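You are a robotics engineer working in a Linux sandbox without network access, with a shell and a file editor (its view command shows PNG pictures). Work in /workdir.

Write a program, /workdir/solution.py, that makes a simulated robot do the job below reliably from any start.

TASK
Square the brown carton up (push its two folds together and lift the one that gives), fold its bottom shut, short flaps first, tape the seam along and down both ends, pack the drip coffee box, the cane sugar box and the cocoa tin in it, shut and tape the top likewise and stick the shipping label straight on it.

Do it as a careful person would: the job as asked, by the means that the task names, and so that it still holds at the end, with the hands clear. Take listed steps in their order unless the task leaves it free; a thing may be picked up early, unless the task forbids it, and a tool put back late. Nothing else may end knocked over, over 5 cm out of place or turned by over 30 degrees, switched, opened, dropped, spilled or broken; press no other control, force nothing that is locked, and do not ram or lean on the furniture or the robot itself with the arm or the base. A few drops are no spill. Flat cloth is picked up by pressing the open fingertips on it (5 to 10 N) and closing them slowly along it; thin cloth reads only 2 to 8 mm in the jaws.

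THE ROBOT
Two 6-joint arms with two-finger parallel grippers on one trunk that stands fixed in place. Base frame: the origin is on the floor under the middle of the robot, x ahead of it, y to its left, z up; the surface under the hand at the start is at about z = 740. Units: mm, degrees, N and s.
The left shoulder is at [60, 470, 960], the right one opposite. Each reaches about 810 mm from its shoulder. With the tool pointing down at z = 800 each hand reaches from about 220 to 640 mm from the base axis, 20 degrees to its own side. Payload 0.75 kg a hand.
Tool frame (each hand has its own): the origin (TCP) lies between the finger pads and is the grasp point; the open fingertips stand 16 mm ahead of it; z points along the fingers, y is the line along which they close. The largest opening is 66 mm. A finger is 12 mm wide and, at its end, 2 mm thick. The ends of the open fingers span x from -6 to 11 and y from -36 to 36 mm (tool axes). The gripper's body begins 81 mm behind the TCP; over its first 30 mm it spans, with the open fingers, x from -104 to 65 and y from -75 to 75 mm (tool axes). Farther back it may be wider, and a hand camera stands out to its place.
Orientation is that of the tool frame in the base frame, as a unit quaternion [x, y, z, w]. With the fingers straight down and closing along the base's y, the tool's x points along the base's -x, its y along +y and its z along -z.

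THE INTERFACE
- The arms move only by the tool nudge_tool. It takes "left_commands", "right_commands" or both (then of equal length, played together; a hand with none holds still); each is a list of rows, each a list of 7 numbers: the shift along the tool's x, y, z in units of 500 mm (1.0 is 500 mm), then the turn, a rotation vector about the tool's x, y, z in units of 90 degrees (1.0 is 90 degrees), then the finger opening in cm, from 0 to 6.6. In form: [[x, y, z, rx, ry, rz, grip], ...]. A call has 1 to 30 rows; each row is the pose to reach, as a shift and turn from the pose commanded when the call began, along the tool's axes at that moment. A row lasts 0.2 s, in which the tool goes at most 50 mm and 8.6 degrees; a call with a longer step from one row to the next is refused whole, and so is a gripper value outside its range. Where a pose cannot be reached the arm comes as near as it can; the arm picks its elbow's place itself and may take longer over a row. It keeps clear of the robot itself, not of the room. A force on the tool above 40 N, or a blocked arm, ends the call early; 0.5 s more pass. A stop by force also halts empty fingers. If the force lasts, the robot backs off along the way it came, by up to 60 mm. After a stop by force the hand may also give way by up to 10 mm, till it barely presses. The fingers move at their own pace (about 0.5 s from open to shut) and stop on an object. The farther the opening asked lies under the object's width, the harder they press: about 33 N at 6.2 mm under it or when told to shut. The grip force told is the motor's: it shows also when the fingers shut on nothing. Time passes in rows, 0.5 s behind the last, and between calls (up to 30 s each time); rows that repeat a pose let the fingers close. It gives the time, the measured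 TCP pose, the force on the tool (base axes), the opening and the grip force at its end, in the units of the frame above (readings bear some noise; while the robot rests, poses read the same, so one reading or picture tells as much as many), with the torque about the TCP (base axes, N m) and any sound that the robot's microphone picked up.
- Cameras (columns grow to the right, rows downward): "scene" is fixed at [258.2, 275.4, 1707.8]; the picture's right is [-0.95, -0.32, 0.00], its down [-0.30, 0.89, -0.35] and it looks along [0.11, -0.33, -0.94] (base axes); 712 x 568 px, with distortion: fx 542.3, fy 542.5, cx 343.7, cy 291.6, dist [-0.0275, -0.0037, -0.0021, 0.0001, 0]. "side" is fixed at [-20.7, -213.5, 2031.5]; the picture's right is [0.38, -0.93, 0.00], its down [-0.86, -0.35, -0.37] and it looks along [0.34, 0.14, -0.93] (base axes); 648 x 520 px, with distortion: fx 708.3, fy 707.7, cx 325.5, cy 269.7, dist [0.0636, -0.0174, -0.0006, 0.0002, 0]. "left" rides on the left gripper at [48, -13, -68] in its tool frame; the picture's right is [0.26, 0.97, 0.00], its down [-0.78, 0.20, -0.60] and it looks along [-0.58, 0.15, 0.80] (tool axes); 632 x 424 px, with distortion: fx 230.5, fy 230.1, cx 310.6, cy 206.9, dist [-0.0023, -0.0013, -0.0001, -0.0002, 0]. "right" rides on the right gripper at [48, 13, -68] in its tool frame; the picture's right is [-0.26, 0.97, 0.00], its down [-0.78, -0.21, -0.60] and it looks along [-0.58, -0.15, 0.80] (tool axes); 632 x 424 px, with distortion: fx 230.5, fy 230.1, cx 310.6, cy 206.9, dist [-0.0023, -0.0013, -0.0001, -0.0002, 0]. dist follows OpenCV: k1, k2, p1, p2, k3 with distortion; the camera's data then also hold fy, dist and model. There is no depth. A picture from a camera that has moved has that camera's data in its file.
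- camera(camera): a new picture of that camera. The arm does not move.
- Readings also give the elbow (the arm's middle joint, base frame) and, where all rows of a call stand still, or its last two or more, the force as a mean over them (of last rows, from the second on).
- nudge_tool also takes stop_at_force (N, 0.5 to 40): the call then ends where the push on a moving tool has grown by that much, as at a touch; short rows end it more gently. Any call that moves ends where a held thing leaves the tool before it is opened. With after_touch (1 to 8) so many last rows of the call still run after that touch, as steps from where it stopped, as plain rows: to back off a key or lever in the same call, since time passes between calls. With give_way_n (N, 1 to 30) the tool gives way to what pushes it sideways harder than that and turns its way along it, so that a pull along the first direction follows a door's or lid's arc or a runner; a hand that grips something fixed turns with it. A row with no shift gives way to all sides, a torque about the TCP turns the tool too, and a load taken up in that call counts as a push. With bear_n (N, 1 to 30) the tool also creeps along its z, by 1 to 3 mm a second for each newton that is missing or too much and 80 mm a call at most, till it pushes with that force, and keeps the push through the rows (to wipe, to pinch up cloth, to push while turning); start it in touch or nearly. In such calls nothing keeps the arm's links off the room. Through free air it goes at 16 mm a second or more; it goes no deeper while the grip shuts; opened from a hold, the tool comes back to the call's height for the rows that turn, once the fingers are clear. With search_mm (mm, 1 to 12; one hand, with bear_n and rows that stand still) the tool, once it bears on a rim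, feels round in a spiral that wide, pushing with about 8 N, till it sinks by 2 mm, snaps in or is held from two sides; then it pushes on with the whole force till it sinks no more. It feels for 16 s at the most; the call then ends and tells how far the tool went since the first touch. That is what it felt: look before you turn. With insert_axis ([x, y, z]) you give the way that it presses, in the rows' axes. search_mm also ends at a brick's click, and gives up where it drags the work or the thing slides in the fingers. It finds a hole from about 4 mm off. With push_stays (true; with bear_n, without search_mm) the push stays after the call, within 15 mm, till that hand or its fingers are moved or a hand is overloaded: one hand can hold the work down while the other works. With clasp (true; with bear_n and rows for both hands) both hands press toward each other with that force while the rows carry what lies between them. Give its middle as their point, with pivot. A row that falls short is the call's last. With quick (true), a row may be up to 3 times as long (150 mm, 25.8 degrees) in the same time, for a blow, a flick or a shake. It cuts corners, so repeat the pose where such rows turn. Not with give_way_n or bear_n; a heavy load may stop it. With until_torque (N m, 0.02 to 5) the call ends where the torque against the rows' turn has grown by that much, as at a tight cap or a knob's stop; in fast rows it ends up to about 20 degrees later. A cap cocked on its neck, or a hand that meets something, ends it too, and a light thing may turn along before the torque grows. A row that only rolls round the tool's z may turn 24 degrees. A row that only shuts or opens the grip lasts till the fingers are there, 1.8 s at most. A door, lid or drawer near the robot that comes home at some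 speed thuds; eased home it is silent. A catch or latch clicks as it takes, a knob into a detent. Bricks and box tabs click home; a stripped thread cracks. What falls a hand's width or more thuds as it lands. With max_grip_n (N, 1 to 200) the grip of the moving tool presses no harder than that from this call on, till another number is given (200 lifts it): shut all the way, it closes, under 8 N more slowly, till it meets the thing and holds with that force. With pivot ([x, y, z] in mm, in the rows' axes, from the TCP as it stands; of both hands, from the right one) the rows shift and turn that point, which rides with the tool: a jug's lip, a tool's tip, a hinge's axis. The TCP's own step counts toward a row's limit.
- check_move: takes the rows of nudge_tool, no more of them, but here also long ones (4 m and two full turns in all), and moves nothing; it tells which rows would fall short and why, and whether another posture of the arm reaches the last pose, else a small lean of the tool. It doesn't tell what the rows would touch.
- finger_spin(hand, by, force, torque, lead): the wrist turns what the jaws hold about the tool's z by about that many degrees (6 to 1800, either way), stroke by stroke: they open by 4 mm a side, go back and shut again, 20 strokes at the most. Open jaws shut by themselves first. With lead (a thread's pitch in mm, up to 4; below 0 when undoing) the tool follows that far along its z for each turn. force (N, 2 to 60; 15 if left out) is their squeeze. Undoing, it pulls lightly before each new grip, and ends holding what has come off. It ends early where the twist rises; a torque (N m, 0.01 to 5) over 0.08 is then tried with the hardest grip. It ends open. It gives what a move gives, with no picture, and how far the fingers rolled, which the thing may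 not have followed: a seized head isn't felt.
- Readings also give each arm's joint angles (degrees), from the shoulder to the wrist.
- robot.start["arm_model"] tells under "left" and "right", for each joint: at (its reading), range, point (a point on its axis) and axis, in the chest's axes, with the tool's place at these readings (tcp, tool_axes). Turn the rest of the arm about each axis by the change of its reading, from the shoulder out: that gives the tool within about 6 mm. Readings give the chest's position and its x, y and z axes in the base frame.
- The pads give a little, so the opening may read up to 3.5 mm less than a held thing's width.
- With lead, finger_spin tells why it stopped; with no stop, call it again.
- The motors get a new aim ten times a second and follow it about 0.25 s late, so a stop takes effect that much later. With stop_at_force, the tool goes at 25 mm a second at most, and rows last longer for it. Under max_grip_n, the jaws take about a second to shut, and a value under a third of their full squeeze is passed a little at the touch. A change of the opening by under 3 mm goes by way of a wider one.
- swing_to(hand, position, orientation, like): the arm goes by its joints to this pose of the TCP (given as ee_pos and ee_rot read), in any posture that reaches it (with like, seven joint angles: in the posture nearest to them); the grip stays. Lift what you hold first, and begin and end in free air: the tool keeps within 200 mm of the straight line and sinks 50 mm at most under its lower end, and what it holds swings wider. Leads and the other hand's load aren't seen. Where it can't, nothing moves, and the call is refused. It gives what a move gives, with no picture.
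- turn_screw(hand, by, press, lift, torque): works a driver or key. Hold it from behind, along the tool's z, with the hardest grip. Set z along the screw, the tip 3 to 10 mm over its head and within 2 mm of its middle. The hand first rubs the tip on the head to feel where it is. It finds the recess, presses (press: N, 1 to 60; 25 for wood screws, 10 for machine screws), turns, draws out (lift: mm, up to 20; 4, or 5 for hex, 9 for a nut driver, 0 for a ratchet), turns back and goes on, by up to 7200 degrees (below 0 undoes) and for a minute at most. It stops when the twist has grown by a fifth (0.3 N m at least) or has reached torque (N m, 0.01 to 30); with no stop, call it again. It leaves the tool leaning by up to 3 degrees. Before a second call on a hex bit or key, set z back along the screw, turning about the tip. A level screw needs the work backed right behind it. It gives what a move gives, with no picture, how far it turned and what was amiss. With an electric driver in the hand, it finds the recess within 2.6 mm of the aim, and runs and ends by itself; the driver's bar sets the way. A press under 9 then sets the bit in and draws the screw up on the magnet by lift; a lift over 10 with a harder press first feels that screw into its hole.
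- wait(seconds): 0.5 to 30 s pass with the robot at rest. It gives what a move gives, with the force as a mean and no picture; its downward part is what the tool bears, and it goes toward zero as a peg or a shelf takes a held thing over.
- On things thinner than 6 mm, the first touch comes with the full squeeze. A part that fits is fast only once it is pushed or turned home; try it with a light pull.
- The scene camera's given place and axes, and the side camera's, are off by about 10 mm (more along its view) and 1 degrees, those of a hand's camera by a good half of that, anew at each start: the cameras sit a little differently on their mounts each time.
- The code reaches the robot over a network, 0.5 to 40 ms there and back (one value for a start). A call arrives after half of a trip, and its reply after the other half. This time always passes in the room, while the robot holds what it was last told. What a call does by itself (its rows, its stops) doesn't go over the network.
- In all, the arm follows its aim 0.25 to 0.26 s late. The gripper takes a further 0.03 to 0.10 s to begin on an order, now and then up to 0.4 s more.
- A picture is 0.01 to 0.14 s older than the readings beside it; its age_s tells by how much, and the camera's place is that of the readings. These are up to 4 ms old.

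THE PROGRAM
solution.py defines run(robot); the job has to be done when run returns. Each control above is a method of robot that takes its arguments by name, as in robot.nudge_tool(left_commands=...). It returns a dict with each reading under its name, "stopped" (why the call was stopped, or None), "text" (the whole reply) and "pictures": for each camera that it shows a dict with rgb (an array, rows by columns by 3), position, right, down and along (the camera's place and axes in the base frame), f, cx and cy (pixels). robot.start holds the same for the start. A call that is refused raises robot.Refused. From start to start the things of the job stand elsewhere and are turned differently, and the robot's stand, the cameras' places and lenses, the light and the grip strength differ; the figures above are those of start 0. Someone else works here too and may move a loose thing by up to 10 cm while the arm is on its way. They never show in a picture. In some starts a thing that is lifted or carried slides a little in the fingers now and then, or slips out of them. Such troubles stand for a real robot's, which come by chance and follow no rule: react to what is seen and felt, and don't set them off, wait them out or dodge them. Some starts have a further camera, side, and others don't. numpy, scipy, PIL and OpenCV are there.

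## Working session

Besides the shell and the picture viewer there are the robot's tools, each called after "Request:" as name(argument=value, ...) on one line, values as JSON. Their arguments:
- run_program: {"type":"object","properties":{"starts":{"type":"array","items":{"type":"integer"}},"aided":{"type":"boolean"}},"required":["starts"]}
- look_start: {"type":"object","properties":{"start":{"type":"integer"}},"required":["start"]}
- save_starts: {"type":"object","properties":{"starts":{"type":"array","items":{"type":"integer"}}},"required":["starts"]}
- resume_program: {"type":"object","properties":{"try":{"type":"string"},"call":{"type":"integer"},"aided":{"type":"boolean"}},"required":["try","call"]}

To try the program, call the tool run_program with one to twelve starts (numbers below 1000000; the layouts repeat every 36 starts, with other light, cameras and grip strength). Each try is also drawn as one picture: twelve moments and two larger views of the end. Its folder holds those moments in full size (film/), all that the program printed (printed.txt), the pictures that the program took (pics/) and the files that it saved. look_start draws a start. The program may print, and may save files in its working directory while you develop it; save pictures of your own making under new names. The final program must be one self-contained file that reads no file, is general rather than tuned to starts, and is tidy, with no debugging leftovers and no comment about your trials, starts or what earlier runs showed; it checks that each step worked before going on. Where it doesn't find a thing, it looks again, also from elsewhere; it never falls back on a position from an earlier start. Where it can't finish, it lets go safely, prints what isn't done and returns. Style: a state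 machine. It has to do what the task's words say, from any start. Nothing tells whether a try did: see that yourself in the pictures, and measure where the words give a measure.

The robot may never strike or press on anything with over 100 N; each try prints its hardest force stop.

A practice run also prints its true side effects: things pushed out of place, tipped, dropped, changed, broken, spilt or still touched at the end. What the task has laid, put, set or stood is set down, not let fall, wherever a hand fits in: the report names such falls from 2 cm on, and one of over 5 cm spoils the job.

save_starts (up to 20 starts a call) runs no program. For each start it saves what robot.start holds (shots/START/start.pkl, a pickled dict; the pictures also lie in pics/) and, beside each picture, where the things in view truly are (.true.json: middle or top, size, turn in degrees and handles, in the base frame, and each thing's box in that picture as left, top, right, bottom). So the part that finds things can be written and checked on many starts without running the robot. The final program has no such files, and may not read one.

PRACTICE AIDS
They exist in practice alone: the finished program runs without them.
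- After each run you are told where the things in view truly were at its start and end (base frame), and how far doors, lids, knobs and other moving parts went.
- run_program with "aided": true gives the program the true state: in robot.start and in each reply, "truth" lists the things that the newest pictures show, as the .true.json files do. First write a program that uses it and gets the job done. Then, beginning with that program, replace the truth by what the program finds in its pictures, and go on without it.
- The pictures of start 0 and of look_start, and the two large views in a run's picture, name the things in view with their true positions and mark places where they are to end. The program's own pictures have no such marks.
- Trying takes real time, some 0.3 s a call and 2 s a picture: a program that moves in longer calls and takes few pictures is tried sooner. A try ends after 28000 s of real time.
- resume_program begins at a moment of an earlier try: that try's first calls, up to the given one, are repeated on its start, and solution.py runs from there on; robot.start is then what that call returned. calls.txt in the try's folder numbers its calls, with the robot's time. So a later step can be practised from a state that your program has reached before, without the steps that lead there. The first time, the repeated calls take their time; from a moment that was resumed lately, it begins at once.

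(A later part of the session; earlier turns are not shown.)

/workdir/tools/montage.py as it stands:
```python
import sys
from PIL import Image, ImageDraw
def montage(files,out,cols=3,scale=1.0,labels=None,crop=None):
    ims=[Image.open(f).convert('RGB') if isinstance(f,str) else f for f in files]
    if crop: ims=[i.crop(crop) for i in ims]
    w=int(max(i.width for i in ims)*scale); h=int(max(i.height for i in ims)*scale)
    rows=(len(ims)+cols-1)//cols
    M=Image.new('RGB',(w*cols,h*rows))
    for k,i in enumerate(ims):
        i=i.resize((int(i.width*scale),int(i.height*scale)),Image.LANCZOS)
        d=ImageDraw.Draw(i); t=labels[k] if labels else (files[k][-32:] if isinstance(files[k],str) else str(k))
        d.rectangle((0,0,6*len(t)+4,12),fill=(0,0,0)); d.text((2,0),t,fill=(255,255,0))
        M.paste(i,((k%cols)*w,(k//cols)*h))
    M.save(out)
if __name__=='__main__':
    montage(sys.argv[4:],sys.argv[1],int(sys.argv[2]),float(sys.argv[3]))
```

View /workdir/view/a.png

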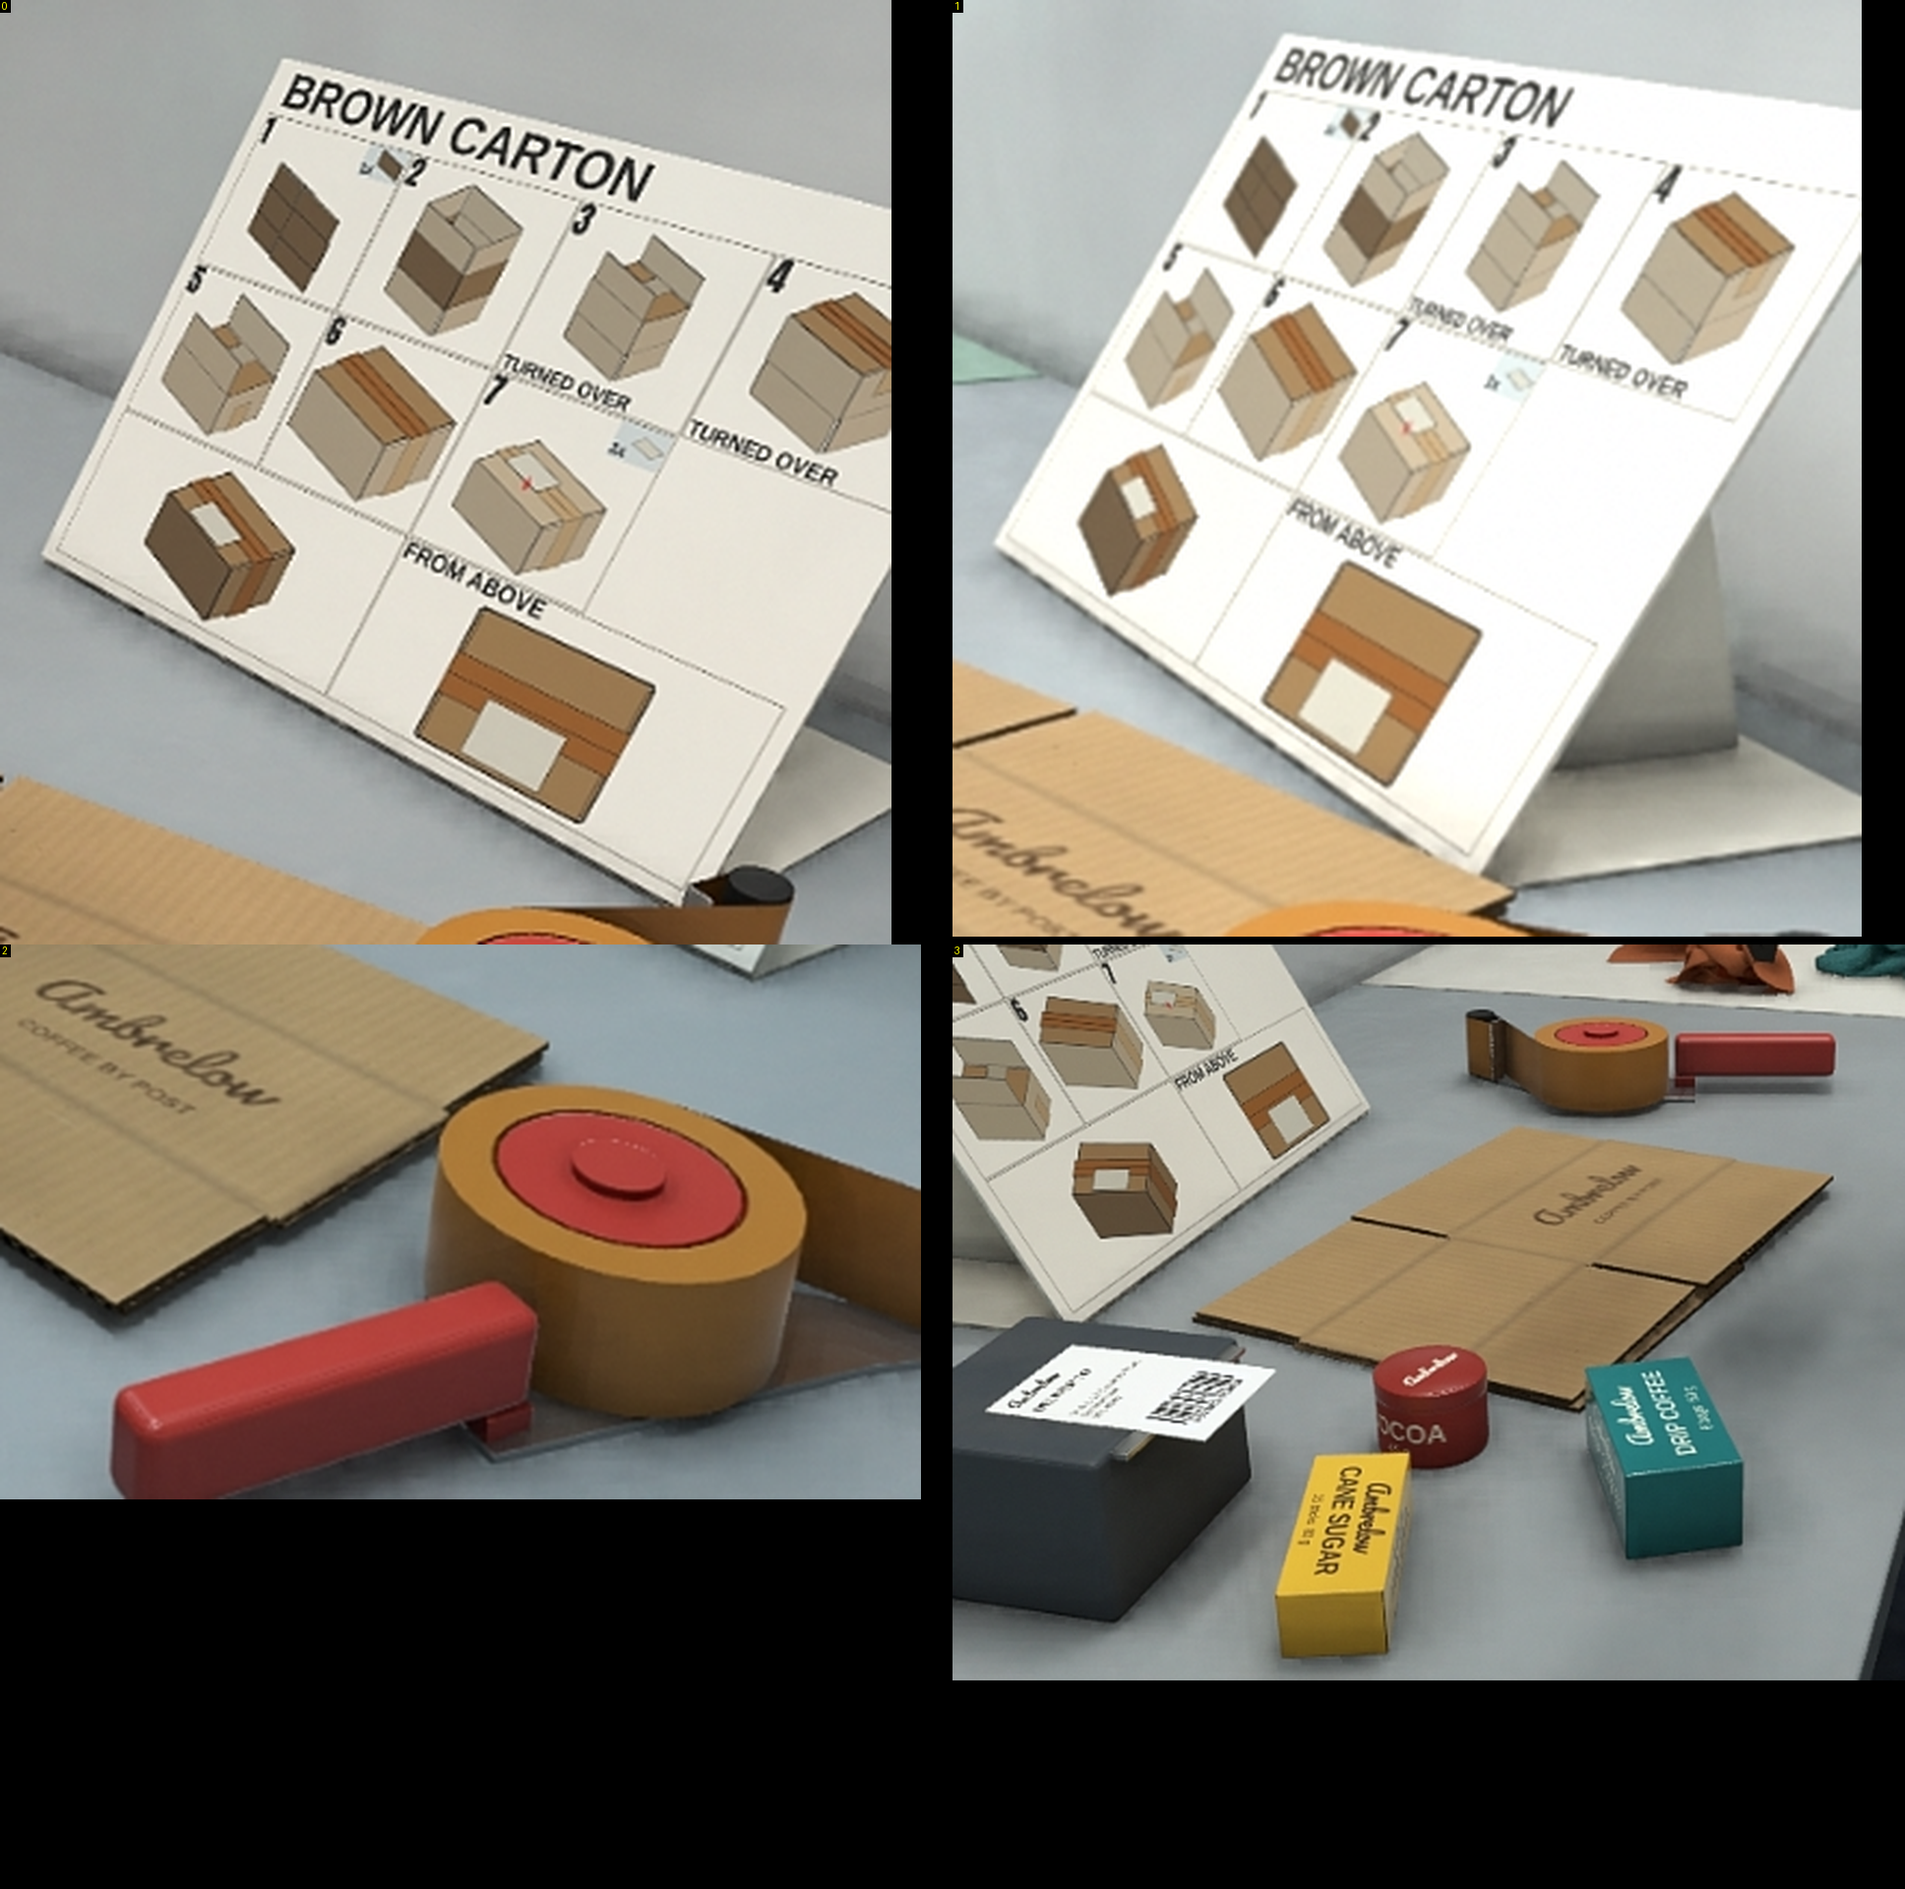

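```bash
cd /workdir; mkdir -p dev; cat > dev/lib0.py <<'E'
import math, pickle, json
import numpy as np
import cv2
from scipy.spatial.transform import Rotation as Rot
np.set_printoptions(precision=1, suppress=True, linewidth=160)
def V(*a): return np.array(a, float)
def unit(v): v=np.asarray(v,float); return v/np.linalg.norm(v)
def rot(axis, deg): return Rot.from_rotvec(unit(axis)*math.radians(deg)).as_matrix()
X,Y,Z=np.eye(3)
def frame(z, y=None, x=None):
    z=unit(z)
    if y is not None:
        x=unit(np.cross(y,z)); y=np.cross(z,x)
    else:
        y=unit(np.cross(z,x)); x=np.cross(y,z)
    return np.column_stack([x,y,z])
DOWN=frame(-Z,Y)
def rvec(R): return np.degrees(Rot.from_matrix(R).as_rotvec())
def slerp(A,B,t): return A@Rot.from_rotvec(Rot.from_matrix(A.T@B).as_rotvec()*t).as_matrix()
SH={'left':V(60,470,960),'right':V(60,-470,960)}
SG={'left':-1,'right':1}
LU=math.hypot(300,60); AU=math.degrees(math.atan2(60,300)); LF=300.; LT=199.8
R0=frame(X,Y)
def fk(hand,q):
    s=SG[hand]
    A=rot(Z,s*q[0])@rot(Y,q[1]); e=SH[hand]+A@V(60,0,300)
    A=A@rot(Y,q[3]-90); w=e+A@V(LF,0,0)
    A=A@rot(X,s*q[4])@rot(Y,q[5])@rot(X,s*q[6])
    return w+A@V(LT,0,0), A@R0, e, w
def ik(hand,p,R,flip=False):
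    s=SG[hand]; w=p-LT*R[:,2]-SH[hand]
    q0=math.degrees(math.atan2(w[1],w[0])); r=math.hypot(w[0],w[1]); d=np.linalg.norm(w)
    if d>LU+LF-1: return None
    a=math.degrees(math.acos((LU**2+d*d-LF**2)/(2*LU*d))); b=math.degrees(math.acos((LU**2+LF**2-d*d)/(2*LU*LF)))
    up=90-math.degrees(math.atan2(w[2],r))-a
    q1=up-AU; q3=180-b+AU
    A=rot(Z,q0)@rot(Y,q1+q3-90)
    e=Rot.from_matrix(A.T@R@R0.T).as_euler('XYX',degrees=True)
    if flip: e=V((e[0]+360)%360-180,-e[1],(e[2]+360)%360-180)
    return V(s*q0,q1,0,q3,s*e[0],e[1],s*e[2])
class Bot:
    def __init__(s,robot,cmd=None):
        s.r=robot; s.last=dict(robot.start); s.n=0; s.pics={}
        s.cmd={h:s.pose(h) for h in SH}; s.grip={h:66. for h in SH}
        if cmd: s.cmd,s.grip=cmd
        s.log=[]
    def pose(s,h): return V(*s.last[h+'_ee_pos']), Rot.from_quat(s.last[h+'_ee_rot']).as_matrix()
    def force(s,h): return V(*s.last[h+'_contact_force'])
    def took(s,r):
        s.n+=1; s.last.update(r); s.pics.update(r.get('pictures') or {}); return r
    def rows(s,h,path):
        p0,R_=s.cmd[h]
        return [list(map(float,np.r_[R_.T@(p-p0)/500, rvec(R_.T@R)/90, g/10])) for p,R,g in path]
    def play(s,paths,**kw):
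        n=max(len(v) for v in paths.values())
        paths={h:v+[v[-1]]*(n-len(v)) for h,v in paths.items()}
        for i in range(0,n,30):
            r=s.took(s.r.nudge_tool(**{h+'_commands':s.rows(h,v[i:i+30]) for h,v in paths.items()},**kw))
            for h,v in paths.items():
                p,R,g=v[i:i+30][-1]; s.cmd[h]=(p,R); s.grip[h]=g
            if r['stopped']:
                print('STOP',r['stopped'])
                for h in paths: s.cmd[h]=s.pose(h)
                break
        return r
    def line(s,h,p=None,R=None,g=None,step=35,turn=7.5,frm=None,n=None):
        p0,R_,g0=frm or (*s.cmd[h],s.grip[h])
        p=p0 if p is None else np.asarray(p,float); R=R_ if R is None else R; g=g0 if g is None else g
        n=n or max(1,math.ceil(max(np.linalg.norm(p-p0)/step,np.linalg.norm(rvec(R_.T@R))/turn)))
        return [(p0+(p-p0)*k/n,slerp(R_,R,k/n),g) for k in range(1,n+1)]
    def go(s,h,p=None,R=None,g=None,step=35,turn=7.5,**kw):
        return s.play({h:s.line(h,p,R,g,step,turn)},**kw)
    def swing(s,h,p,R,like=None):
        kw={} if like is None else {'like':list(map(float,like))}
        r=s.took(s.r.swing_to(hand=h,position=list(map(float,p)),orientation=list(map(float,Rot.from_matrix(R).as_quat())),**kw))
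        s.cmd[h]=(np.asarray(p,float),R); return r
    def look(s,c,name=None):
        r=s.took(s.r.camera(camera=c)); pic=r['pictures'][c]
        if name: pickle.dump(r,open(name+'.pkl','wb'))
        return pic
    def show(s,tag='',hs=('left','right')):
        for h in hs:
            p,R=s.pose(h); c,Rc=s.cmd[h]
            print(f'[{s.n} t={s.last["time"]}] {tag} {h[0]} p',p,'d',p-c,'dR',rvec(R@Rc.T),'F',s.force(h),'T',s.last[h+'_ft_torque'],'gap',s.last[h+'_finger_gap'],s.last[h+'_gripper_force'],'q',V(*s.last[h+'_joint angles'])[[0,1,3,4,5,6]])
    def truth(s):
        t=s.last.get('truth'); 
        if isinstance(t,dict): t=t['things']
        return {x['name']:x for x in t}
E
cat > /tmp/t.py <<'E'
exec(open('/workdir/dev/lib0.py').read())
for k in (0,8,23):
  d=pickle.load(open(f'/workdir/shots/{k}/start.pkl','rb'))
  for h in SH:
    q=d[h+'_joint angles']; p,R,e,w=fk(h,q)
    Rm=Rot.from_quat(d[h+'_ee_rot']).as_matrix()
    print(h,p,d[h+'_ee_pos'],rvec(R@Rm.T),e,d[h+'_elbow'],q,ik(h,V(*d[h+'_ee_pos']),Rm))
E
python3 /tmp/t.py
cat > dev/e1.py <<'E'
def run(robot):
    b=Bot(robot); print(robot.start.keys()); print(robot.start.get('truth'))
    b.show('start')
    r=b.swing('right',V(430,-520,900),DOWN); print(r['text']); print(r.keys()); b.show()
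    b.look('right','a1'); 
    r=b.go('right',V(520,-460,850)); print(r['text']); print(r.keys()); b.show()
    r=b.took(robot.wait(seconds=1)); b.show()
    b.look('right','a2')
    print(robot.check_move(right_commands=[[0,0,0,0,0,0,6.6],[-1,0,0,0,0,0,6.6]])['text'])
    r=b.go('right',V(560,-420,830),frame(V(0,-0.3,-1),x=Y)); b.show()
    b.look('right','a3')
    b.go('right',V(560,-420,900))
    r=b.go('right',V(600,-520,830),frame(V(0,0,-1),x=V(1,1,0))); b.show()
    b.look('right','a4')
    b.go('right',V(500,-420,900),DOWN)
    b.look('scene','a5'); b.look('side','a6')
    b.go('left',V(450,270,850));b.show(); b.look('left','a7')
    b.go('left',V(450,160,780),g=0,step=20);b.show()
    r=b.go('left',V(450,160,730),stop_at_force=5,step=4);print(r['text']); b.show()
    r=b.took(robot.wait(seconds=1)); b.show()
    print(robot.check_move(left_commands=[[0,0,0,0,0,0,6.6],[-1,0,0,0,0,0,6.6]])['text'])
    b.go('left',b.cmd['left'][0]+V(0,0,50));b.show()
    b.look('left','a8')
E
cat dev/lib0.py dev/e1.py > solution.py
```

```text
left [368.6 197.  975. ] [368.5, 197.0, 975.5] [ 0.1  0.  -0.1] [ 152.9  387.8 1239.7] [153.1, 385.9, 1237.4] [41.5, 12.6, 0.0, 89.9, 0.0, 78.9, 41.4] [41.5 12.5  0.  89.9  0.1 78.9 41.4]
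right [ 373.8 -184.5 1006.7] [373.6, -185.1, 1006.6] [0.  0.  0.1] [ 156.4 -382.3 1236.8] [158.0, -382.0, 1235.7] [42.3, 13.9, 0.0, 81.9, 0.0, 85.5, 41.9] [42.3 13.8  0.  82.1 -0.1 85.4 41.9]
left [ 318.3  726.1 1052.5] [318.1, 725.8, 1052.6] [ 0.1  0.1 -0.1] [ 109.3  518.8 1258. ] [108.8, 518.7, 1256.4] [-44.7, 1.8, 0.0, 89.3, -0.1, 90.5, -44.5] [-44.8   1.7   0.   89.4   0.   90.5 -44.4]
right [ 324.3 -140.7 1060.6] [323.9, -141.0, 1060.6] [0.  0.1 0.1] [ 139.5 -371.1 1238.4] [137.5, -370.1, 1239.5] [51.2, 13.2, 0.0, 72.6, 0.1, 95.3, 50.8] [51.3 13.1  0.  72.8  0.  95.2 50.9]
left [ 318.7  725.2 1044.7] [318.7, 724.6, 1044.5] [ 0.1 -0.  -0. ] [ 109.1  518.3 1258.1] [109.1, 517.7, 1256.9] [-44.5, 1.7, 0.0, 90.9, -0.2, 88.9, -44.3] [-44.5   1.7   0.   90.9  -0.1  89.  -44.2]
right [ 334.3 -111.9  997.4] [334.5, -112.2, 997.9] [-0.1  0.1  0. ] [ 155.4 -345.7 1222.8] [153.0, -345.5, 1224.8] [52.5, 19.5, 0.0, 75.4, 0.1, 86.4, 52.1] [52.5 19.4  0.  75.4  0.1 86.4 52.1]
```

Request:
run_program(starts=[0], aided=true)

```text
start 0: the program ran to its end; ended at 24 s after 22 calls; force stops 0; side effects: none; picture: runs/003_start0/film.png
truly, at the start (base frame, mm): brown carton middle [401.0, -126.0, 742.0], turned -89.0 degrees; drip coffee box middle [382.0, 290.0, 761.0], turned -33.0 degrees; brown carton inside top [357.0, -127.0, 818.0], turned -89.0 degrees; cane sugar box middle [322.0, 65.0, 755.0], turned 114.0 degrees; cocoa tin middle [432.0, 86.0, 760.0], turned 63.0 degrees; shipping label middle [509.0, 271.0, 815.0], turned -101.0 degrees; label feeder middle [541.0, 265.0, 777.0], turned -101.0 degrees; brown carton back wall middle [404.0, -276.0, 751.0], turned to 178.0 degrees (shut 90.0, open 0.0); brown carton left wall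 middle [401.0, -96.0, 748.0], turned to 2.0 degrees (shut 90.0, open 0.0); brown carton front bottom flap middle [313.0, -127.0, 742.0], turned to 0.0 degrees (shut 90.0, open 0.0); brown carton back bottom flap middle [316.0, -277.0, 751.0], turned to 0.0 degrees (shut 90.0, open 0.0); brown carton left bottom flap middle [316.0, -97.0, 748.0], turned to 0.0 degrees (shut 90.0, open 0.0); brown carton front top flap middle [490.0, -124.0, 742.0], turned to 0.0 degrees (shut 90.0, open 0.0); brown carton left top flap middle [486.0, -94.0, 748.0], turned to 0.0 degrees (shut 90.0, open 0.0); brown carton back top flap middle [493.0, -274.0, 751.0], turned to 0.0 degrees (shut 90.0, open 0.0); red tape gun middle [450.0, -536.0, 769.0], turned 32.0 degrees
truly, at the end (base frame, mm): brown carton middle [401.0, -126.0, 742.0], turned -89.0 degrees; drip coffee box middle [382.0, 290.0, 761.0], turned -33.0 degrees; brown carton inside top [357.0, -127.0, 818.0], turned -89.0 degrees; cane sugar box middle [322.0, 65.0, 755.0], turned 114.0 degrees; cocoa tin middle [432.0, 86.0, 760.0], turned 63.0 degrees; shipping label middle [509.0, 271.0, 815.0], turned -101.0 degrees; label feeder middle [541.0, 265.0, 777.0], turned -101.0 degrees; red tape gun middle [450.0, -536.0, 769.0], turned 32.0 degrees; brown carton right top flap middle [490.0, -304.0, 744.0], turned to -0.0 degrees (shut 90.0, open 0.0); brown carton back top flap middle [493.0, -274.0, 751.0], turned to 0.0 degrees (shut 90.0, open 0.0); brown carton right wall middle [405.0, -306.0, 744.0], turned to 2.0 degrees (shut 90.0, open 0.0); brown carton back wall middle [404.0, -276.0, 751.0], turned to 178.0 degrees (shut 90.0, open 0.0); brown carton left top flap middle [486.0, -94.0, 748.0], turned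 to 0.0 degrees (shut 90.0, open 0.0); brown carton left wall middle [401.0, -96.0, 748.0], turned to 2.0 degrees (shut 90.0, open 0.0); brown carton back bottom flap middle [316.0, -277.0, 751.0], turned to 0.0 degrees (shut 90.0, open 0.0); brown carton front top flap middle [490.0, -124.0, 742.0], turned to 0.0 degrees (shut 90.0, open 0.0)
truly, parts that move: brown carton back wall turns from 90 (shut) to 0 (open) degrees: 178 at the start, 178 to 178 on the way, 178 at the end; brown carton left wall turns from 90 (shut) to 0 (open) degrees: 2 at the start, 2 to 2 on the way, 2 at the end; brown carton front bottom flap turns from 90 (shut) to 0 (open) degrees: 0 at the start, 0 to 0 on the way, 0 at the end; brown carton back bottom flap turns from 90 (shut) to 0 (open) degrees: 0 at the start, 0 to 0 on the way, 0 at the end; brown carton left bottom flap turns from 90 (shut) to 0 (open) degrees: 0 at the start, 0 to 0 on the way, 0 at the end; brown carton front top flap turns from 90 (shut) to 0 (open) degrees: 0 at the start, 0 to 0 on the way, 0 at the end; brown carton left top flap turns from 90 (shut) to 0 (open) degrees: 0 at the start, 0 to 0 on the way, 0 at the end; brown carton back top flap turns from 90 (shut) to 0 (open) degrees: 0 at the start, 0 to 0 on the way, 0 at the end
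  3.3  0.7] T [-0.01, -0.09, -0.09] gap 0.2 23.3 q [38.3 42.8 79.1  0.1 59.7 38. ]
[16 t=18.6]  r p [ 497.4 -422.1  886.6] d [ -2.6  -2.1 -13.4] dR [-0.3  1.9 -0.6] F [ 4.7  0.3 -1. ] T [0.0, 0.04, -0.06] gap 66.1 0.0 q [ 6.3 23.5 91.2 -0.2 67.3  7. ]
STOP stopped in row 10 (left hand): the force on the tool changed by as much as was asked; the commanded pose now lies on the row's line, as far along as the tool got
time: 21.0
left_ee_pos: [450.8, 161.4, 756.8]
left_ee_rot: [0.001, 1.0, 0.008, -0.01]
left_contact_force: [-0.7, 0.2, 1.5]
left_ft_torque: [0.0, -0.07, -0.06]
left_finger_gap: 0.2
left_gripper_force: 22.8
left_joint angles: [38.3, 45.7, 0.0, 78.8, 0.1, 57.0, 38.1]
left_elbow: [260.6, 311.1, 1126.2]
right_ee_pos: [497.9, -422.3, 886.7]
right_ee_rot: [0.005, 1.0, -0.004, -0.015]
right_contact_force: [1.8, -0.1, 0.4]
right_ft_torque: [0.04, 0.06, 0.02]
right_finger_gap: 66.1
right_gripper_force: 0.0
right_joint angles: [6.3, 23.5, 0.0, 91.3, -0.3, 67.1, 7.0]
right_elbow: [232.1, -449.4, 1210.7]
left joints allow a turn about the tool's z of: [210.0, -130.0]
chest position: [-0.0, 0.2, 960.1]
chest axes: [[1.0, 0.0, 0.0], [0.0, 1.0, 0.0], [0.0, 0.0, 1.0]]
stopped in row 10 (left hand): the force on the tool changed by as much as was asked; the commanded pose now lies on the row's line, as far along as the tool got
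[17 t=21.0]  l p [450.8 161.4 756.8] d [0. 0. 0.] dR [0. 0. 0.] F [-0.7  0.2  1.5] T [0.0, -0.07, -0.06] gap 0.2 22.8 q [38.3 45.7 78.8  0.1 57.  38.1]
[17 t=21.0]  r p [ 497.9 -422.3  886.7] d [ -2.1  -2.3 -13.3] dR [-0.5  1.7 -0.6] F [ 1.8 -0.1  0.4] T [0.04, 0.06, 0.02] gap 66.1 0.0 q [ 6.3 23.5 91.3 -0.3 67.1  7. ]
[18 t=22.5]  l p [450.4 161.6 757. ] d [-0.4  0.2  0.2] dR [ 0.1  0.1 -0. ] F [-2.7  1.8  0.7] T [-0.02, -0.07, -0.06] gap 0.2 22.8 q [38.3 45.7 78.8  0.1 57.1 38.1]
[18 t=22.5]  r p [ 497.8 -422.3  886.6] d [ -2.2  -2.3 -13.4] dR [-0.5  1.7 -0.6] F [0.9 0.8 0.4] T [0.01, 0.06, 0.04] gap 66.1 0.0 q [ 6.3 23.5 91.3 -0.3 67.   7. ]
left hand would fall short: row 2 (row 2: joint 2 at its end (1 is at the shoulder); short by 384.0 mm and 0.0 degrees; no clear posture reaches the last pose from here)
[19 t=23.5]  l p [447.2 164.  795.3] d [ -3.6   2.6 -11.5] dR [ 0.9  1.1 -0. ] F [-0.2  0.5 -2.4] T [-0.05, -0.02, -0.1] gap 0.2 23.2 q [38.3 41.7 78.3  0.1 63.  38.1]
[19 t=23.5]  r p [ 497.8 -422.3  886.6] d [ -2.2  -2.3 -13.4] dR [-0.5  1.7 -0.6] F [1.6 0.1 0.7] T [0.05, 0.08, 0.02] gap 66.1 0.0 q [ 6.3 23.5 91.3 -0.3 67.   7. ]
```

```bash
cd /workdir; ls -R runs/003_start0 | head -70; cat runs/003_start0/calls.txt | cut -c1-200; cut -c1-330 runs/003_start0/printed.txt | grep -v "^left_\|^right_\|^chest" | head -50
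```

```text
runs/003_start0:
a1.pkl
a2.pkl
a3.pkl
a4.pkl
a5.pkl
a6.pkl
a7.pkl
a8.pkl
calls.txt
film
film.png
pics
printed.txt
solution.py

runs/003_start0/film:
00_0s.png
01_0s.png
02_8s.png
03_8s.png
04_15s.png
05_15s.png
06_15s.png
07_15s.png
08_21s.png
09_21s.png
10_24s.png
11_24s.png

runs/003_start0/pics:
000_left.json
000_left.png
000_right.json
000_right.png
000_scene.json
000_scene.png
000_side.json
000_side.png
002_right.json
002_right.png
005_right.json
005_right.png
009_right.json
009_right.png
012_right.json
012_right.png
015_scene.json
015_scene.png
016_side.json
016_side.png
018_left.json
018_left.png
025_left.json
025_left.png
1 1.8 s swing_to
2 1.8 s camera
3 3.2 s nudge_tool
4 4.7 s wait
5 4.7 s camera
6 4.8 s check_move
7 7.9 s nudge_tool
8 7.9 s camera
9 8.9 s nudge_tool
10 10.8 s nudge_tool
11 10.8 s camera
12 15.0 s nudge_tool
13 15.0 s camera
14 15.0 s camera
15 16.6 s nudge_tool
16 16.6 s camera
17 18.6 s nudge_tool
18 21.0 s nudge_tool
19 22.5 s wait
20 22.6 s check_move
21 23.5 s nudge_tool
22 23.5 s camera
dict_keys(['stopped', 'text', 'time', 'left_ee_pos', 'left_ee_rot', 'left_contact_force', 'left_ft_torque', 'left_finger_gap', 'left_gripper_force', 'left_joint angles', 'left_elbow', 'right_ee_pos', 'right_ee_rot', 'right_contact_force', 'right_ft_torque', 'right_finger_gap', 'right_gripper_force', 'right_joint angles', 'right_
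[{'name': 'brown carton', 'centre': [401.0, -126.0, 742.0], 'size': [210.0, 101.0, 4.0], 'yaw': -89.0, 'tilt': 0, 'foot_top_z': [740.0, 743.0]}, {'name': 'drip coffee box', 'centre': [382.0, 290.0, 761.0], 'size': [105.0, 52.0, 42.0], 'yaw': -33.0, 'tilt': 0, 'foot_top_z': [740.0, 782.0]}, {'name': 'brown carton inside', 'top': 
[0 t=0.0] start l p [368.5 197.  975.5] d [0. 0. 0.] dR [0. 0. 0.] F [-0.2 -0.5  0.2] T [0.02, 0.0, -0.04] gap 66.2 0.0 q [41.5 12.6 89.9  0.  78.9 41.4]
[0 t=0.0] start r p [ 373.6 -185.1 1006.6] d [0. 0. 0.] dR [0. 0. 0.] F [ 0.6 -0.9  0.7] T [-0.01, 0.01, -0.02] gap 66.1 0.0 q [42.3 13.9 81.9  0.  85.5 41.9]
time: 1.8
dict_keys(['stopped', 'text', 'time', 'left_ee_pos', 'left_ee_rot', 'left_contact_force', 'left_ft_torque', 'left_finger_gap', 'left_gripper_force', 'left_joint angles', 'left_elbow', 'right_ee_pos', 'right_ee_rot', 'right_contact_force', 'right_ft_torque', 'right_finger_gap', 'right_gripper_force', 'right_joint angles', 'right_
[1 t=1.8]  l p [368.4 196.9 975.5] d [-0.1 -0.1  0. ] dR [ 0.1 -0.  -0. ] F [ 0.   0.5 -0.1] T [-0.02, -0.07, 0.01] gap 66.2 0.0 q [41.5 12.6 89.8  0.1 78.9 41.4]
[1 t=1.8]  r p [ 428.1 -519.5  890.8] d [-1.9  0.5 -9.2] dR [0.1 1.6 0.1] F [ 4.9 -0.4 -0.3] T [-0.01, 0.02, -0.04] gap 66.1 0.1 q [ -7.6  11.5 108.9  -0.1  61.3  -7.7]
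time: 3.2
right joints allow a turn about the tool's z of: [170.0, -170.0]
dict_keys(['stopped', 'text', 'time', 'left_ee_pos', 'left_ee_rot', 'left_contact_force', 'left_ft_torque', 'left_finger_gap', 'left_gripper_force', 'left_joint angles', 'left_elbow', 'right_ee_pos', 'right_ee_rot', 'right_contact_force', 'right_ft_torque', 'right_finger_gap', 'right_gripper_force', 'right_joint angles', 'right_
[3 t=3.2]  l p [368.4 197.  975.5] d [-0.1  0.   0. ] dR [ 0.1 -0.  -0. ] F [-0.6  1.3 -0.9] T [-0.03, -0.04, 0.01] gap 66.2 0.0 q [41.5 12.6 89.8  0.1 78.9 41.4]
[3 t=3.2]  r p [ 511.8 -462.3  842.3] d [-8.2 -2.3 -7.7] dR [0.  1.4 0.3] F [-4.6  0.5  0.8] T [-0.05, -0.01, 0.08] gap 66.1 0.0 q [ 1.  29.  91.3  0.  61.1  0.5]
[4 t=4.7]  l p [368.4 197.  975.6] d [-0.1  0.   0.1] dR [ 0.1 -0.  -0. ] F [-0.6  0.8 -0.1] T [-0.01, -0.05, 0.02] gap 66.2 0.0 q [41.5 12.6 89.8  0.1 78.9 41.4]
[4 t=4.7]  r p [ 512.7 -462.5  842.1] d [-7.3 -2.5 -7.9] dR [0.  1.3 0.3] F [-4.5 -0.3  1.3] T [0.0, 0.0, 0.05] gap 66.1 0.1 q [ 1.  29.2 91.   0.  61.1  0.5]
right hand would fall short: row 2 (row 2: joint 2 at its end (1 is at the shoulder); short by 361.0 mm and 0.0 degrees; no clear posture reaches the last pose from here)
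[6 t=7.9]  l p [368.4 196.9 975.6] d [-0.1 -0.1  0.1] dR [ 0.1 -0.  -0. ] F [-0.6  0.5 -0.4] T [-0.01, -0.04, 0.01] gap 66.2 0.1 q [41.5 12.6 89.8  0.1 79.  41.4]
[6 t=7.9]  r p [ 553.1 -422.4  820.9] d [-6.9 -2.4 -9.1] dR [-0.1  1.5  0.2] F [-6.2 -1.9  1. ] T [0.09, -0.01, 0.05] gap 66.1 0.1 q [ 11.9  40.9  76.  -17.2  68.9 108.4]
[9 t=10.8]  l p [368.4 196.9 975.6] d [-0.1 -0.1  0.1] dR [ 0.1 -0.  -0. ] F [-1.   1.1 -0.3] T [0.05, -0.09, -0.01] gap 66.2 0.0 q [41.5 12.6 89.8  0.1 79.  41.4]
[9 t=10.8]  r p [ 592.7 -519.8  819.7] d [ -7.3   0.2 -10.3] dR [-0.3  1.7  0.5] F [-7.6  0.1  0.6] T [-0.03, 0.05, 0.08] gap 66.1 0.1 q [ -5.2  46.7  63.4  -0.4  71.5 129.4]
[14 t=16.6]  l p [450.6 266.8 854.9] d [ 0.6 -3.2  4.9] dR [-0.5 -0.1  0.1] F [-1.5  0.2  1.4] T [0.01, 0.08, 0.04] gap 66.2 0.2 q [27.4 25.7 94.3  0.1 61.  27.4]
[14 t=16.6]  r p [ 497.6 -422.3  886.2] d [ -2.4  -2.3 -13.8] dR [-0.3  1.9 -0.7] F [ 5.1  0.5 -0.4] T [0.05, 0.04, -0.09] gap 66.1 0.0 q [ 6.3 23.5 91.2 -0.2 67.3  7. ]
[16 t=18.6]  l p [449.9 162.4 781.7] d [-0.1  2.4  1.7] dR [ 0.2  0.2 -0.1] F [-4.4  3.3  0.7] T [-0.01, -0.09, -0.09] gap 0.2 23.3 q [38.3 42.8 79.1  0.1 59.7 38. ]
[16 t=18.6]  r p [ 497.4 -422.1  886.6] d [ -2.6  -2.1 -13.4] dR [-0.3  1.9 -0.6] F [ 4.7  0.3 -1. ] T [0.0, 0.04, -0.06] gap 66.1 0.0 q [ 6.3 23.5 91.2 -0.2 67.3  7. ]
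STOP stopped in row 10 (left hand): the force on the tool changed by as much as was asked; the commanded pose now lies on the row's line, as far along as the tool got
time: 21.0
left joints allow a turn about the tool's z of: [210.0, -130.0]
stopped in row 10 (left hand): the force on the tool changed by as much as was asked; the commanded pose now lies on the row's line, as far along as the tool got
[17 t=21.0]  l p [450.8 161.4 756.8] d [0. 0. 0.] dR [0. 0. 0.] F [-0.7  0.2  1.5] T [0.0, -0.07, -0.06] gap 0.2 22.8 q [38.3 45.7 78.8  0.1 57.  38.1]
[17 t=21.0]  r p [ 497.9 -422.3  886.7] d [ -2.1  -2.3 -13.3] dR [-0.5  1.7 -0.6] F [ 1.8 -0.1  0.4] T [0.04, 0.06, 0.02] gap 66.1 0.0 q [ 6.3 23.5 91.3 -0.3 67.1  7. ]
[18 t=22.5]  l p [450.4 161.6 757. ] d [-0.4  0.2  0.2] dR [ 0.1  0.1 -0. ] F [-2.7  1.8  0.7] T [-0.02, -0.07, -0.06] gap 0.2 22.8 q [38.3 45.7 78.8  0.1 57.1 38.1]
[18 t=22.5]  r p [ 497.8 -422.3  886.6] d [ -2.2  -2.3 -13.4] dR [-0.5  1.7 -0.6] F [0.9 0.8 0.4] T [0.01, 0.06, 0.04] gap 66.1 0.0 q [ 6.3 23.5 91.3 -0.3 67.   7. ]
left hand would fall short: row 2 (row 2: joint 2 at its end (1 is at the shoulder); short by 384.0 mm and 0.0 degrees; no clear posture reaches the last pose from here)
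[19 t=23.5]  l p [447.2 164.  795.3] d [ -3.6   2.6 -11.5] dR [ 0.9  1.1 -0. ] F [-0.2  0.5 -2.4] T [-0.05, -0.02, -0.1] gap 0.2 23.2 q [38.3 41.7 78.3  0.1 63.  38.1]
[19 t=23.5]  r p [ 497.8 -422.3  886.6] d [ -2.2  -2.3 -13.4] dR [-0.5  1.7 -0.6] F [1.6 0.1 0.7] T [0.05, 0.08, 0.02] gap 66.1 0.0 q [ 6.3 23.5 91.3 -0.3 67.   7. ]
```

View /workdir/runs/003_start0/film.png

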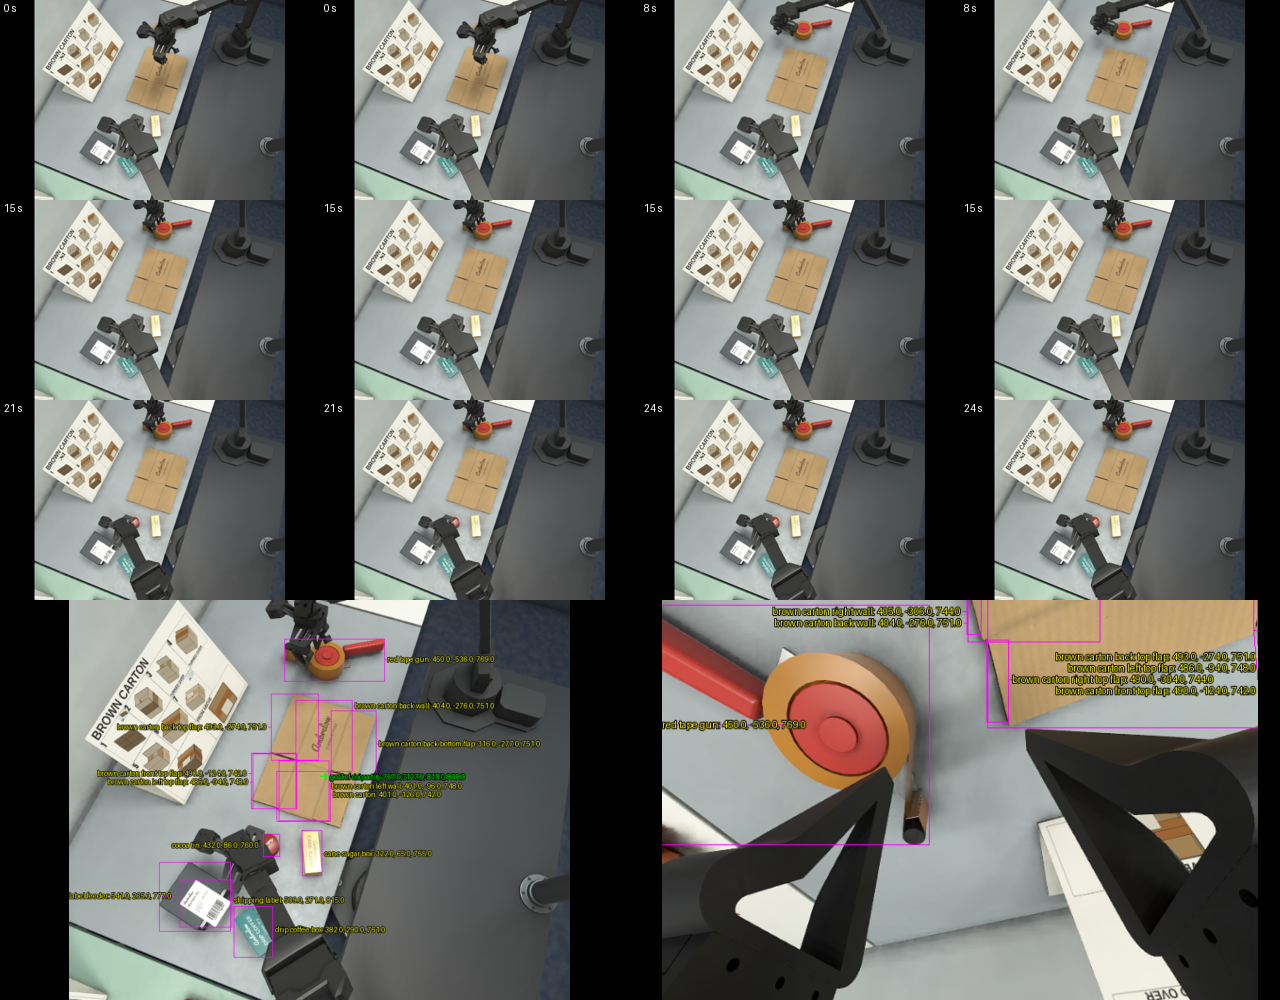

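```bash
cd /workdir; P=runs/003_start0/pics; python3 tools/montage.py view/a.png 2 1.5 $P/005_right.png $P/009_right.png $P/012_right.png $P/018_left.png
```

```text
(no output)
```

View /workdir/view/a.png

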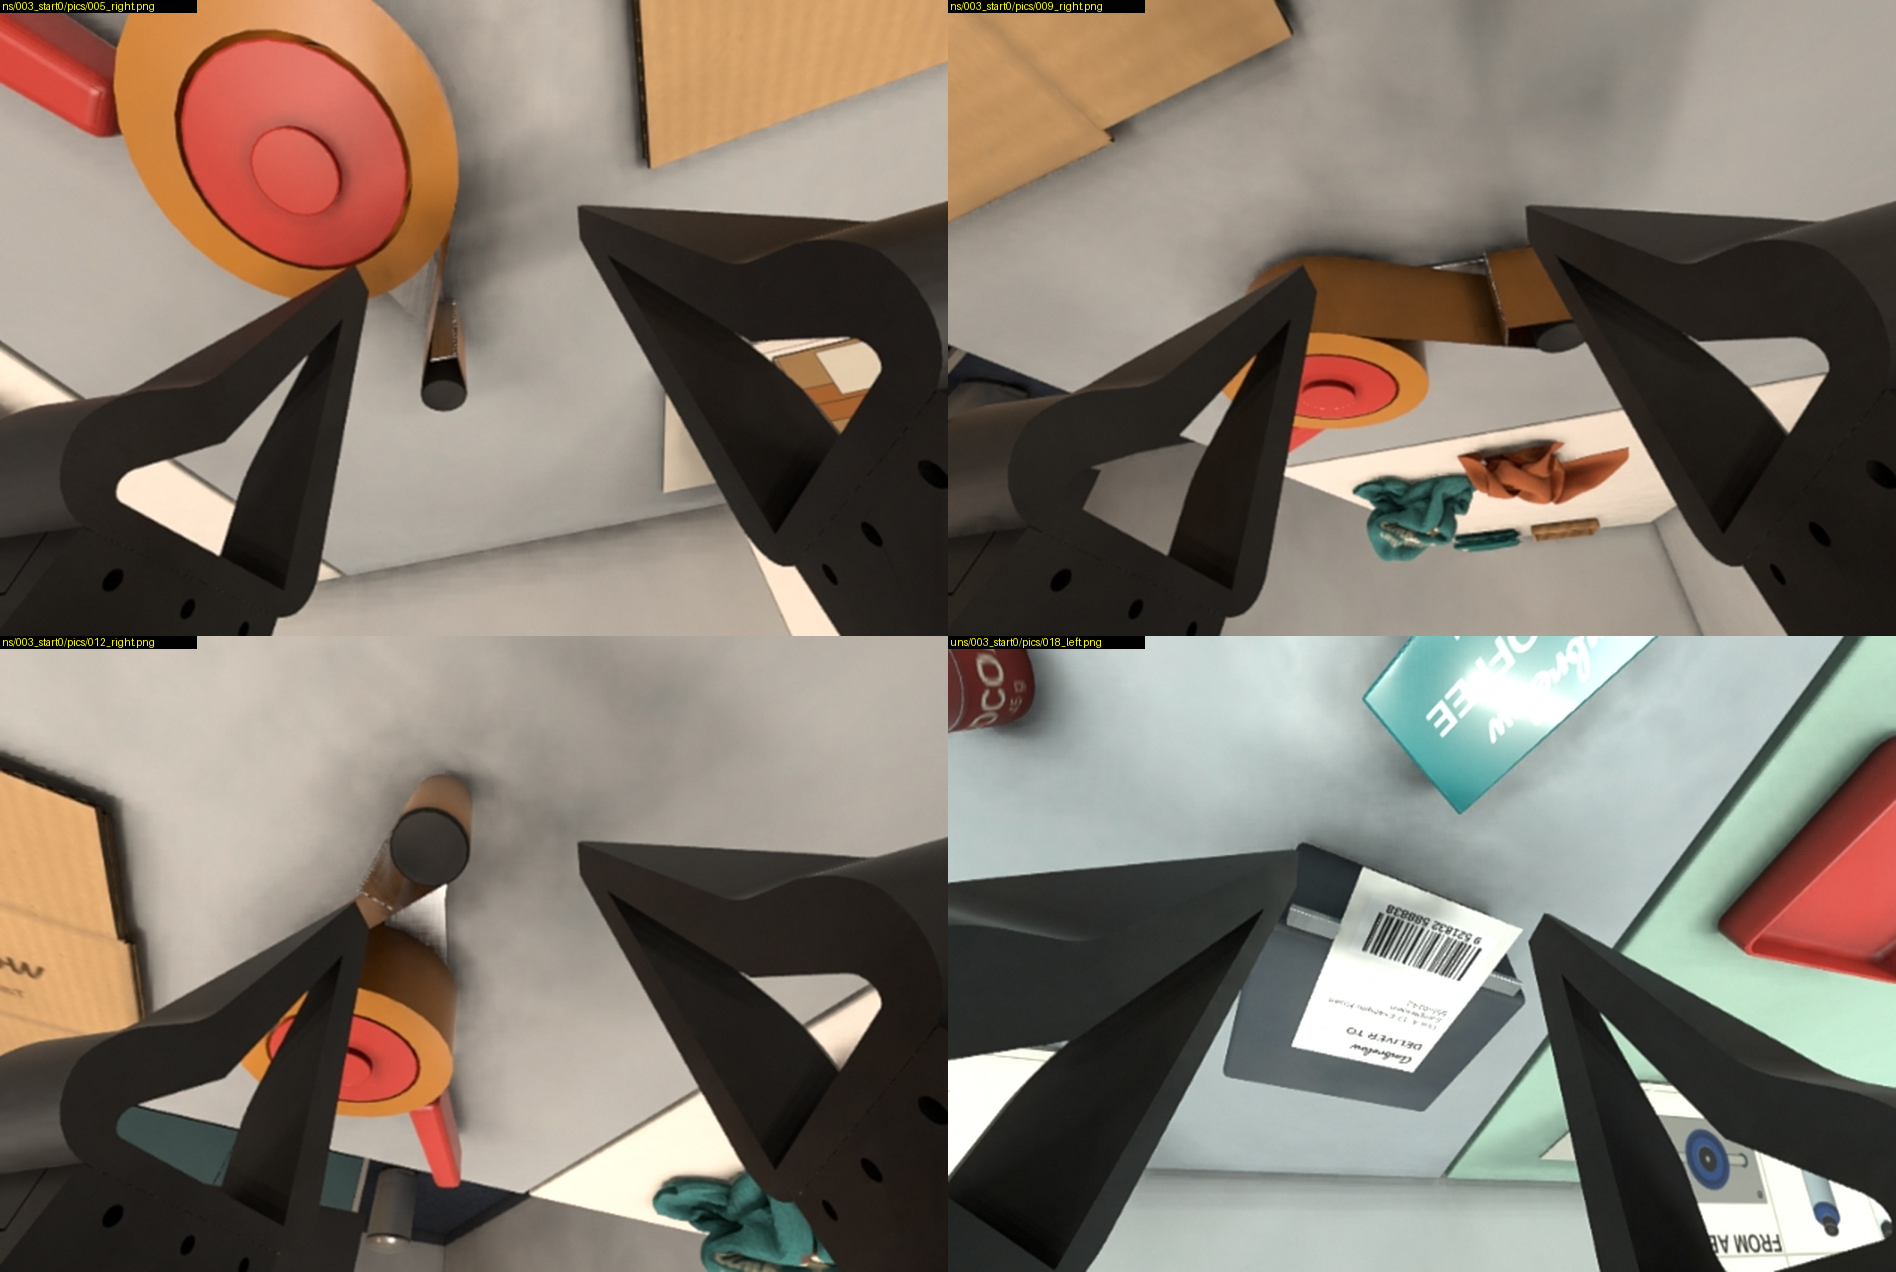

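```bash
cd /workdir; cat >> dev/lib0.py <<'E'
def cstate(b,tag=''):
    T=b.truth(); c=T.get('brown carton',{})
    s=' '.join(f"{''.join(w[0] for w in n.split()[2:])}={t['now']:.0f}" for n,t in T.items() if 'now' in t and 'carton' in n)
    print(f'   <{tag}> carton',c.get('centre'),c.get('yaw'),c.get('tilt'),s)
    for n,t in T.items():
        if 'tape' in n: print('      ',{k:v for k,v in t.items() if k not in('box','foot_top_z')})
def pitched(head,down,roll=0):
    """tool z: heading (deg about z), 'down' degrees under horizontal; roll 0: closing level, camera below"""
    return rot(Z,head)@rot(Y,down)@rot(X,roll)@R0
def both(b,L=None,R=None,**kw):
    P={}
    if L: P['left']=L
    if R: P['right']=R
    return b.play(P,**kw)
def reach(b,h,p,R,tol=1.0,n=3):
    for i in range(n):
        pm,Rm=b.pose(h)
        if np.linalg.norm(p-pm)<tol: break
        c,Rc=b.cmd[h]
        path=b.line(h,c+(p-pm),R@Rm.T@Rc); b.play({h:path+path[-1:]})
E
cat > dev/e2.py <<'E'
def run(robot):
    b=Bot(robot); cstate(b,'start')
    # survey of the gun
    b.swing('right',V(470,-520,900),pitched(0,110)); b.look('right','g1')
    b.go('right',V(540,-470,850)); b.look('right','g2')
    b.go('right',V(390,-590,860)); b.look('right','g3')
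    b.go('right',V(400,-450,900))
    RL=pitched(-60,70,30)
    RR=pitched(90,50,-90)
    print(ik('right',V(400,-410,790),RR), ik('right',V(400,-410,790),pitched(90,50,90)))
    RR=pitched(90,50,90)
    b.swing('right',V(400,-410,850),RR); b.show()
    b.look('scene'); b.look('right','g4'); cstate(b)
    b.go('left',V(400,0,850),DOWN,g=0)
    b.go('left',V(400,-5,785))
    b.go('left',V(400,-5,735),step=4,stop_at_force=5); b.show('touch')
    b.go('left',b.cmd['left'][0]+V(0,-10,3)); b.show(); b.look('left','g5'); cstate(b)
    # lower finger tip of the right hand
    s=-np.sign(RR[2,1]); off=RR@V(2,s*11,16); print(off)
    b.go('right',V(404,-400,775)-off,g=20)
    b.go('right',V(404,-400,720)-off,step=4,stop_at_force=5); b.show('touch'); print(b.pose('right')[0]+off)
    z0=(b.cmd['right'][0]+off)[2]
    b.look('right','g6')
    for y in (-385,-375,-365,-355):
        b.go('right',V(404,y,z0+2)-off,step=5); b.show(y,['right']); cstate(b)
    b.look('right','g7'); b.look('scene')
    for a in (15,30,45,60,75,90):
        b.go('right',V(404,-231-125*math.cos(math.radians(a)),z0+2+125*math.sin(math.radians(a)))-off,step=8); b.show(a); cstate(b)
    b.look('right','g8'); b.look('scene')
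    b.go('right',b.cmd['right'][0]+V(0,-100,0),step=10); cstate(b,'released')
    b.look('side'); cstate(b)
E
cat dev/lib0.py dev/e2.py > solution.py
```

```text
(no output)
```

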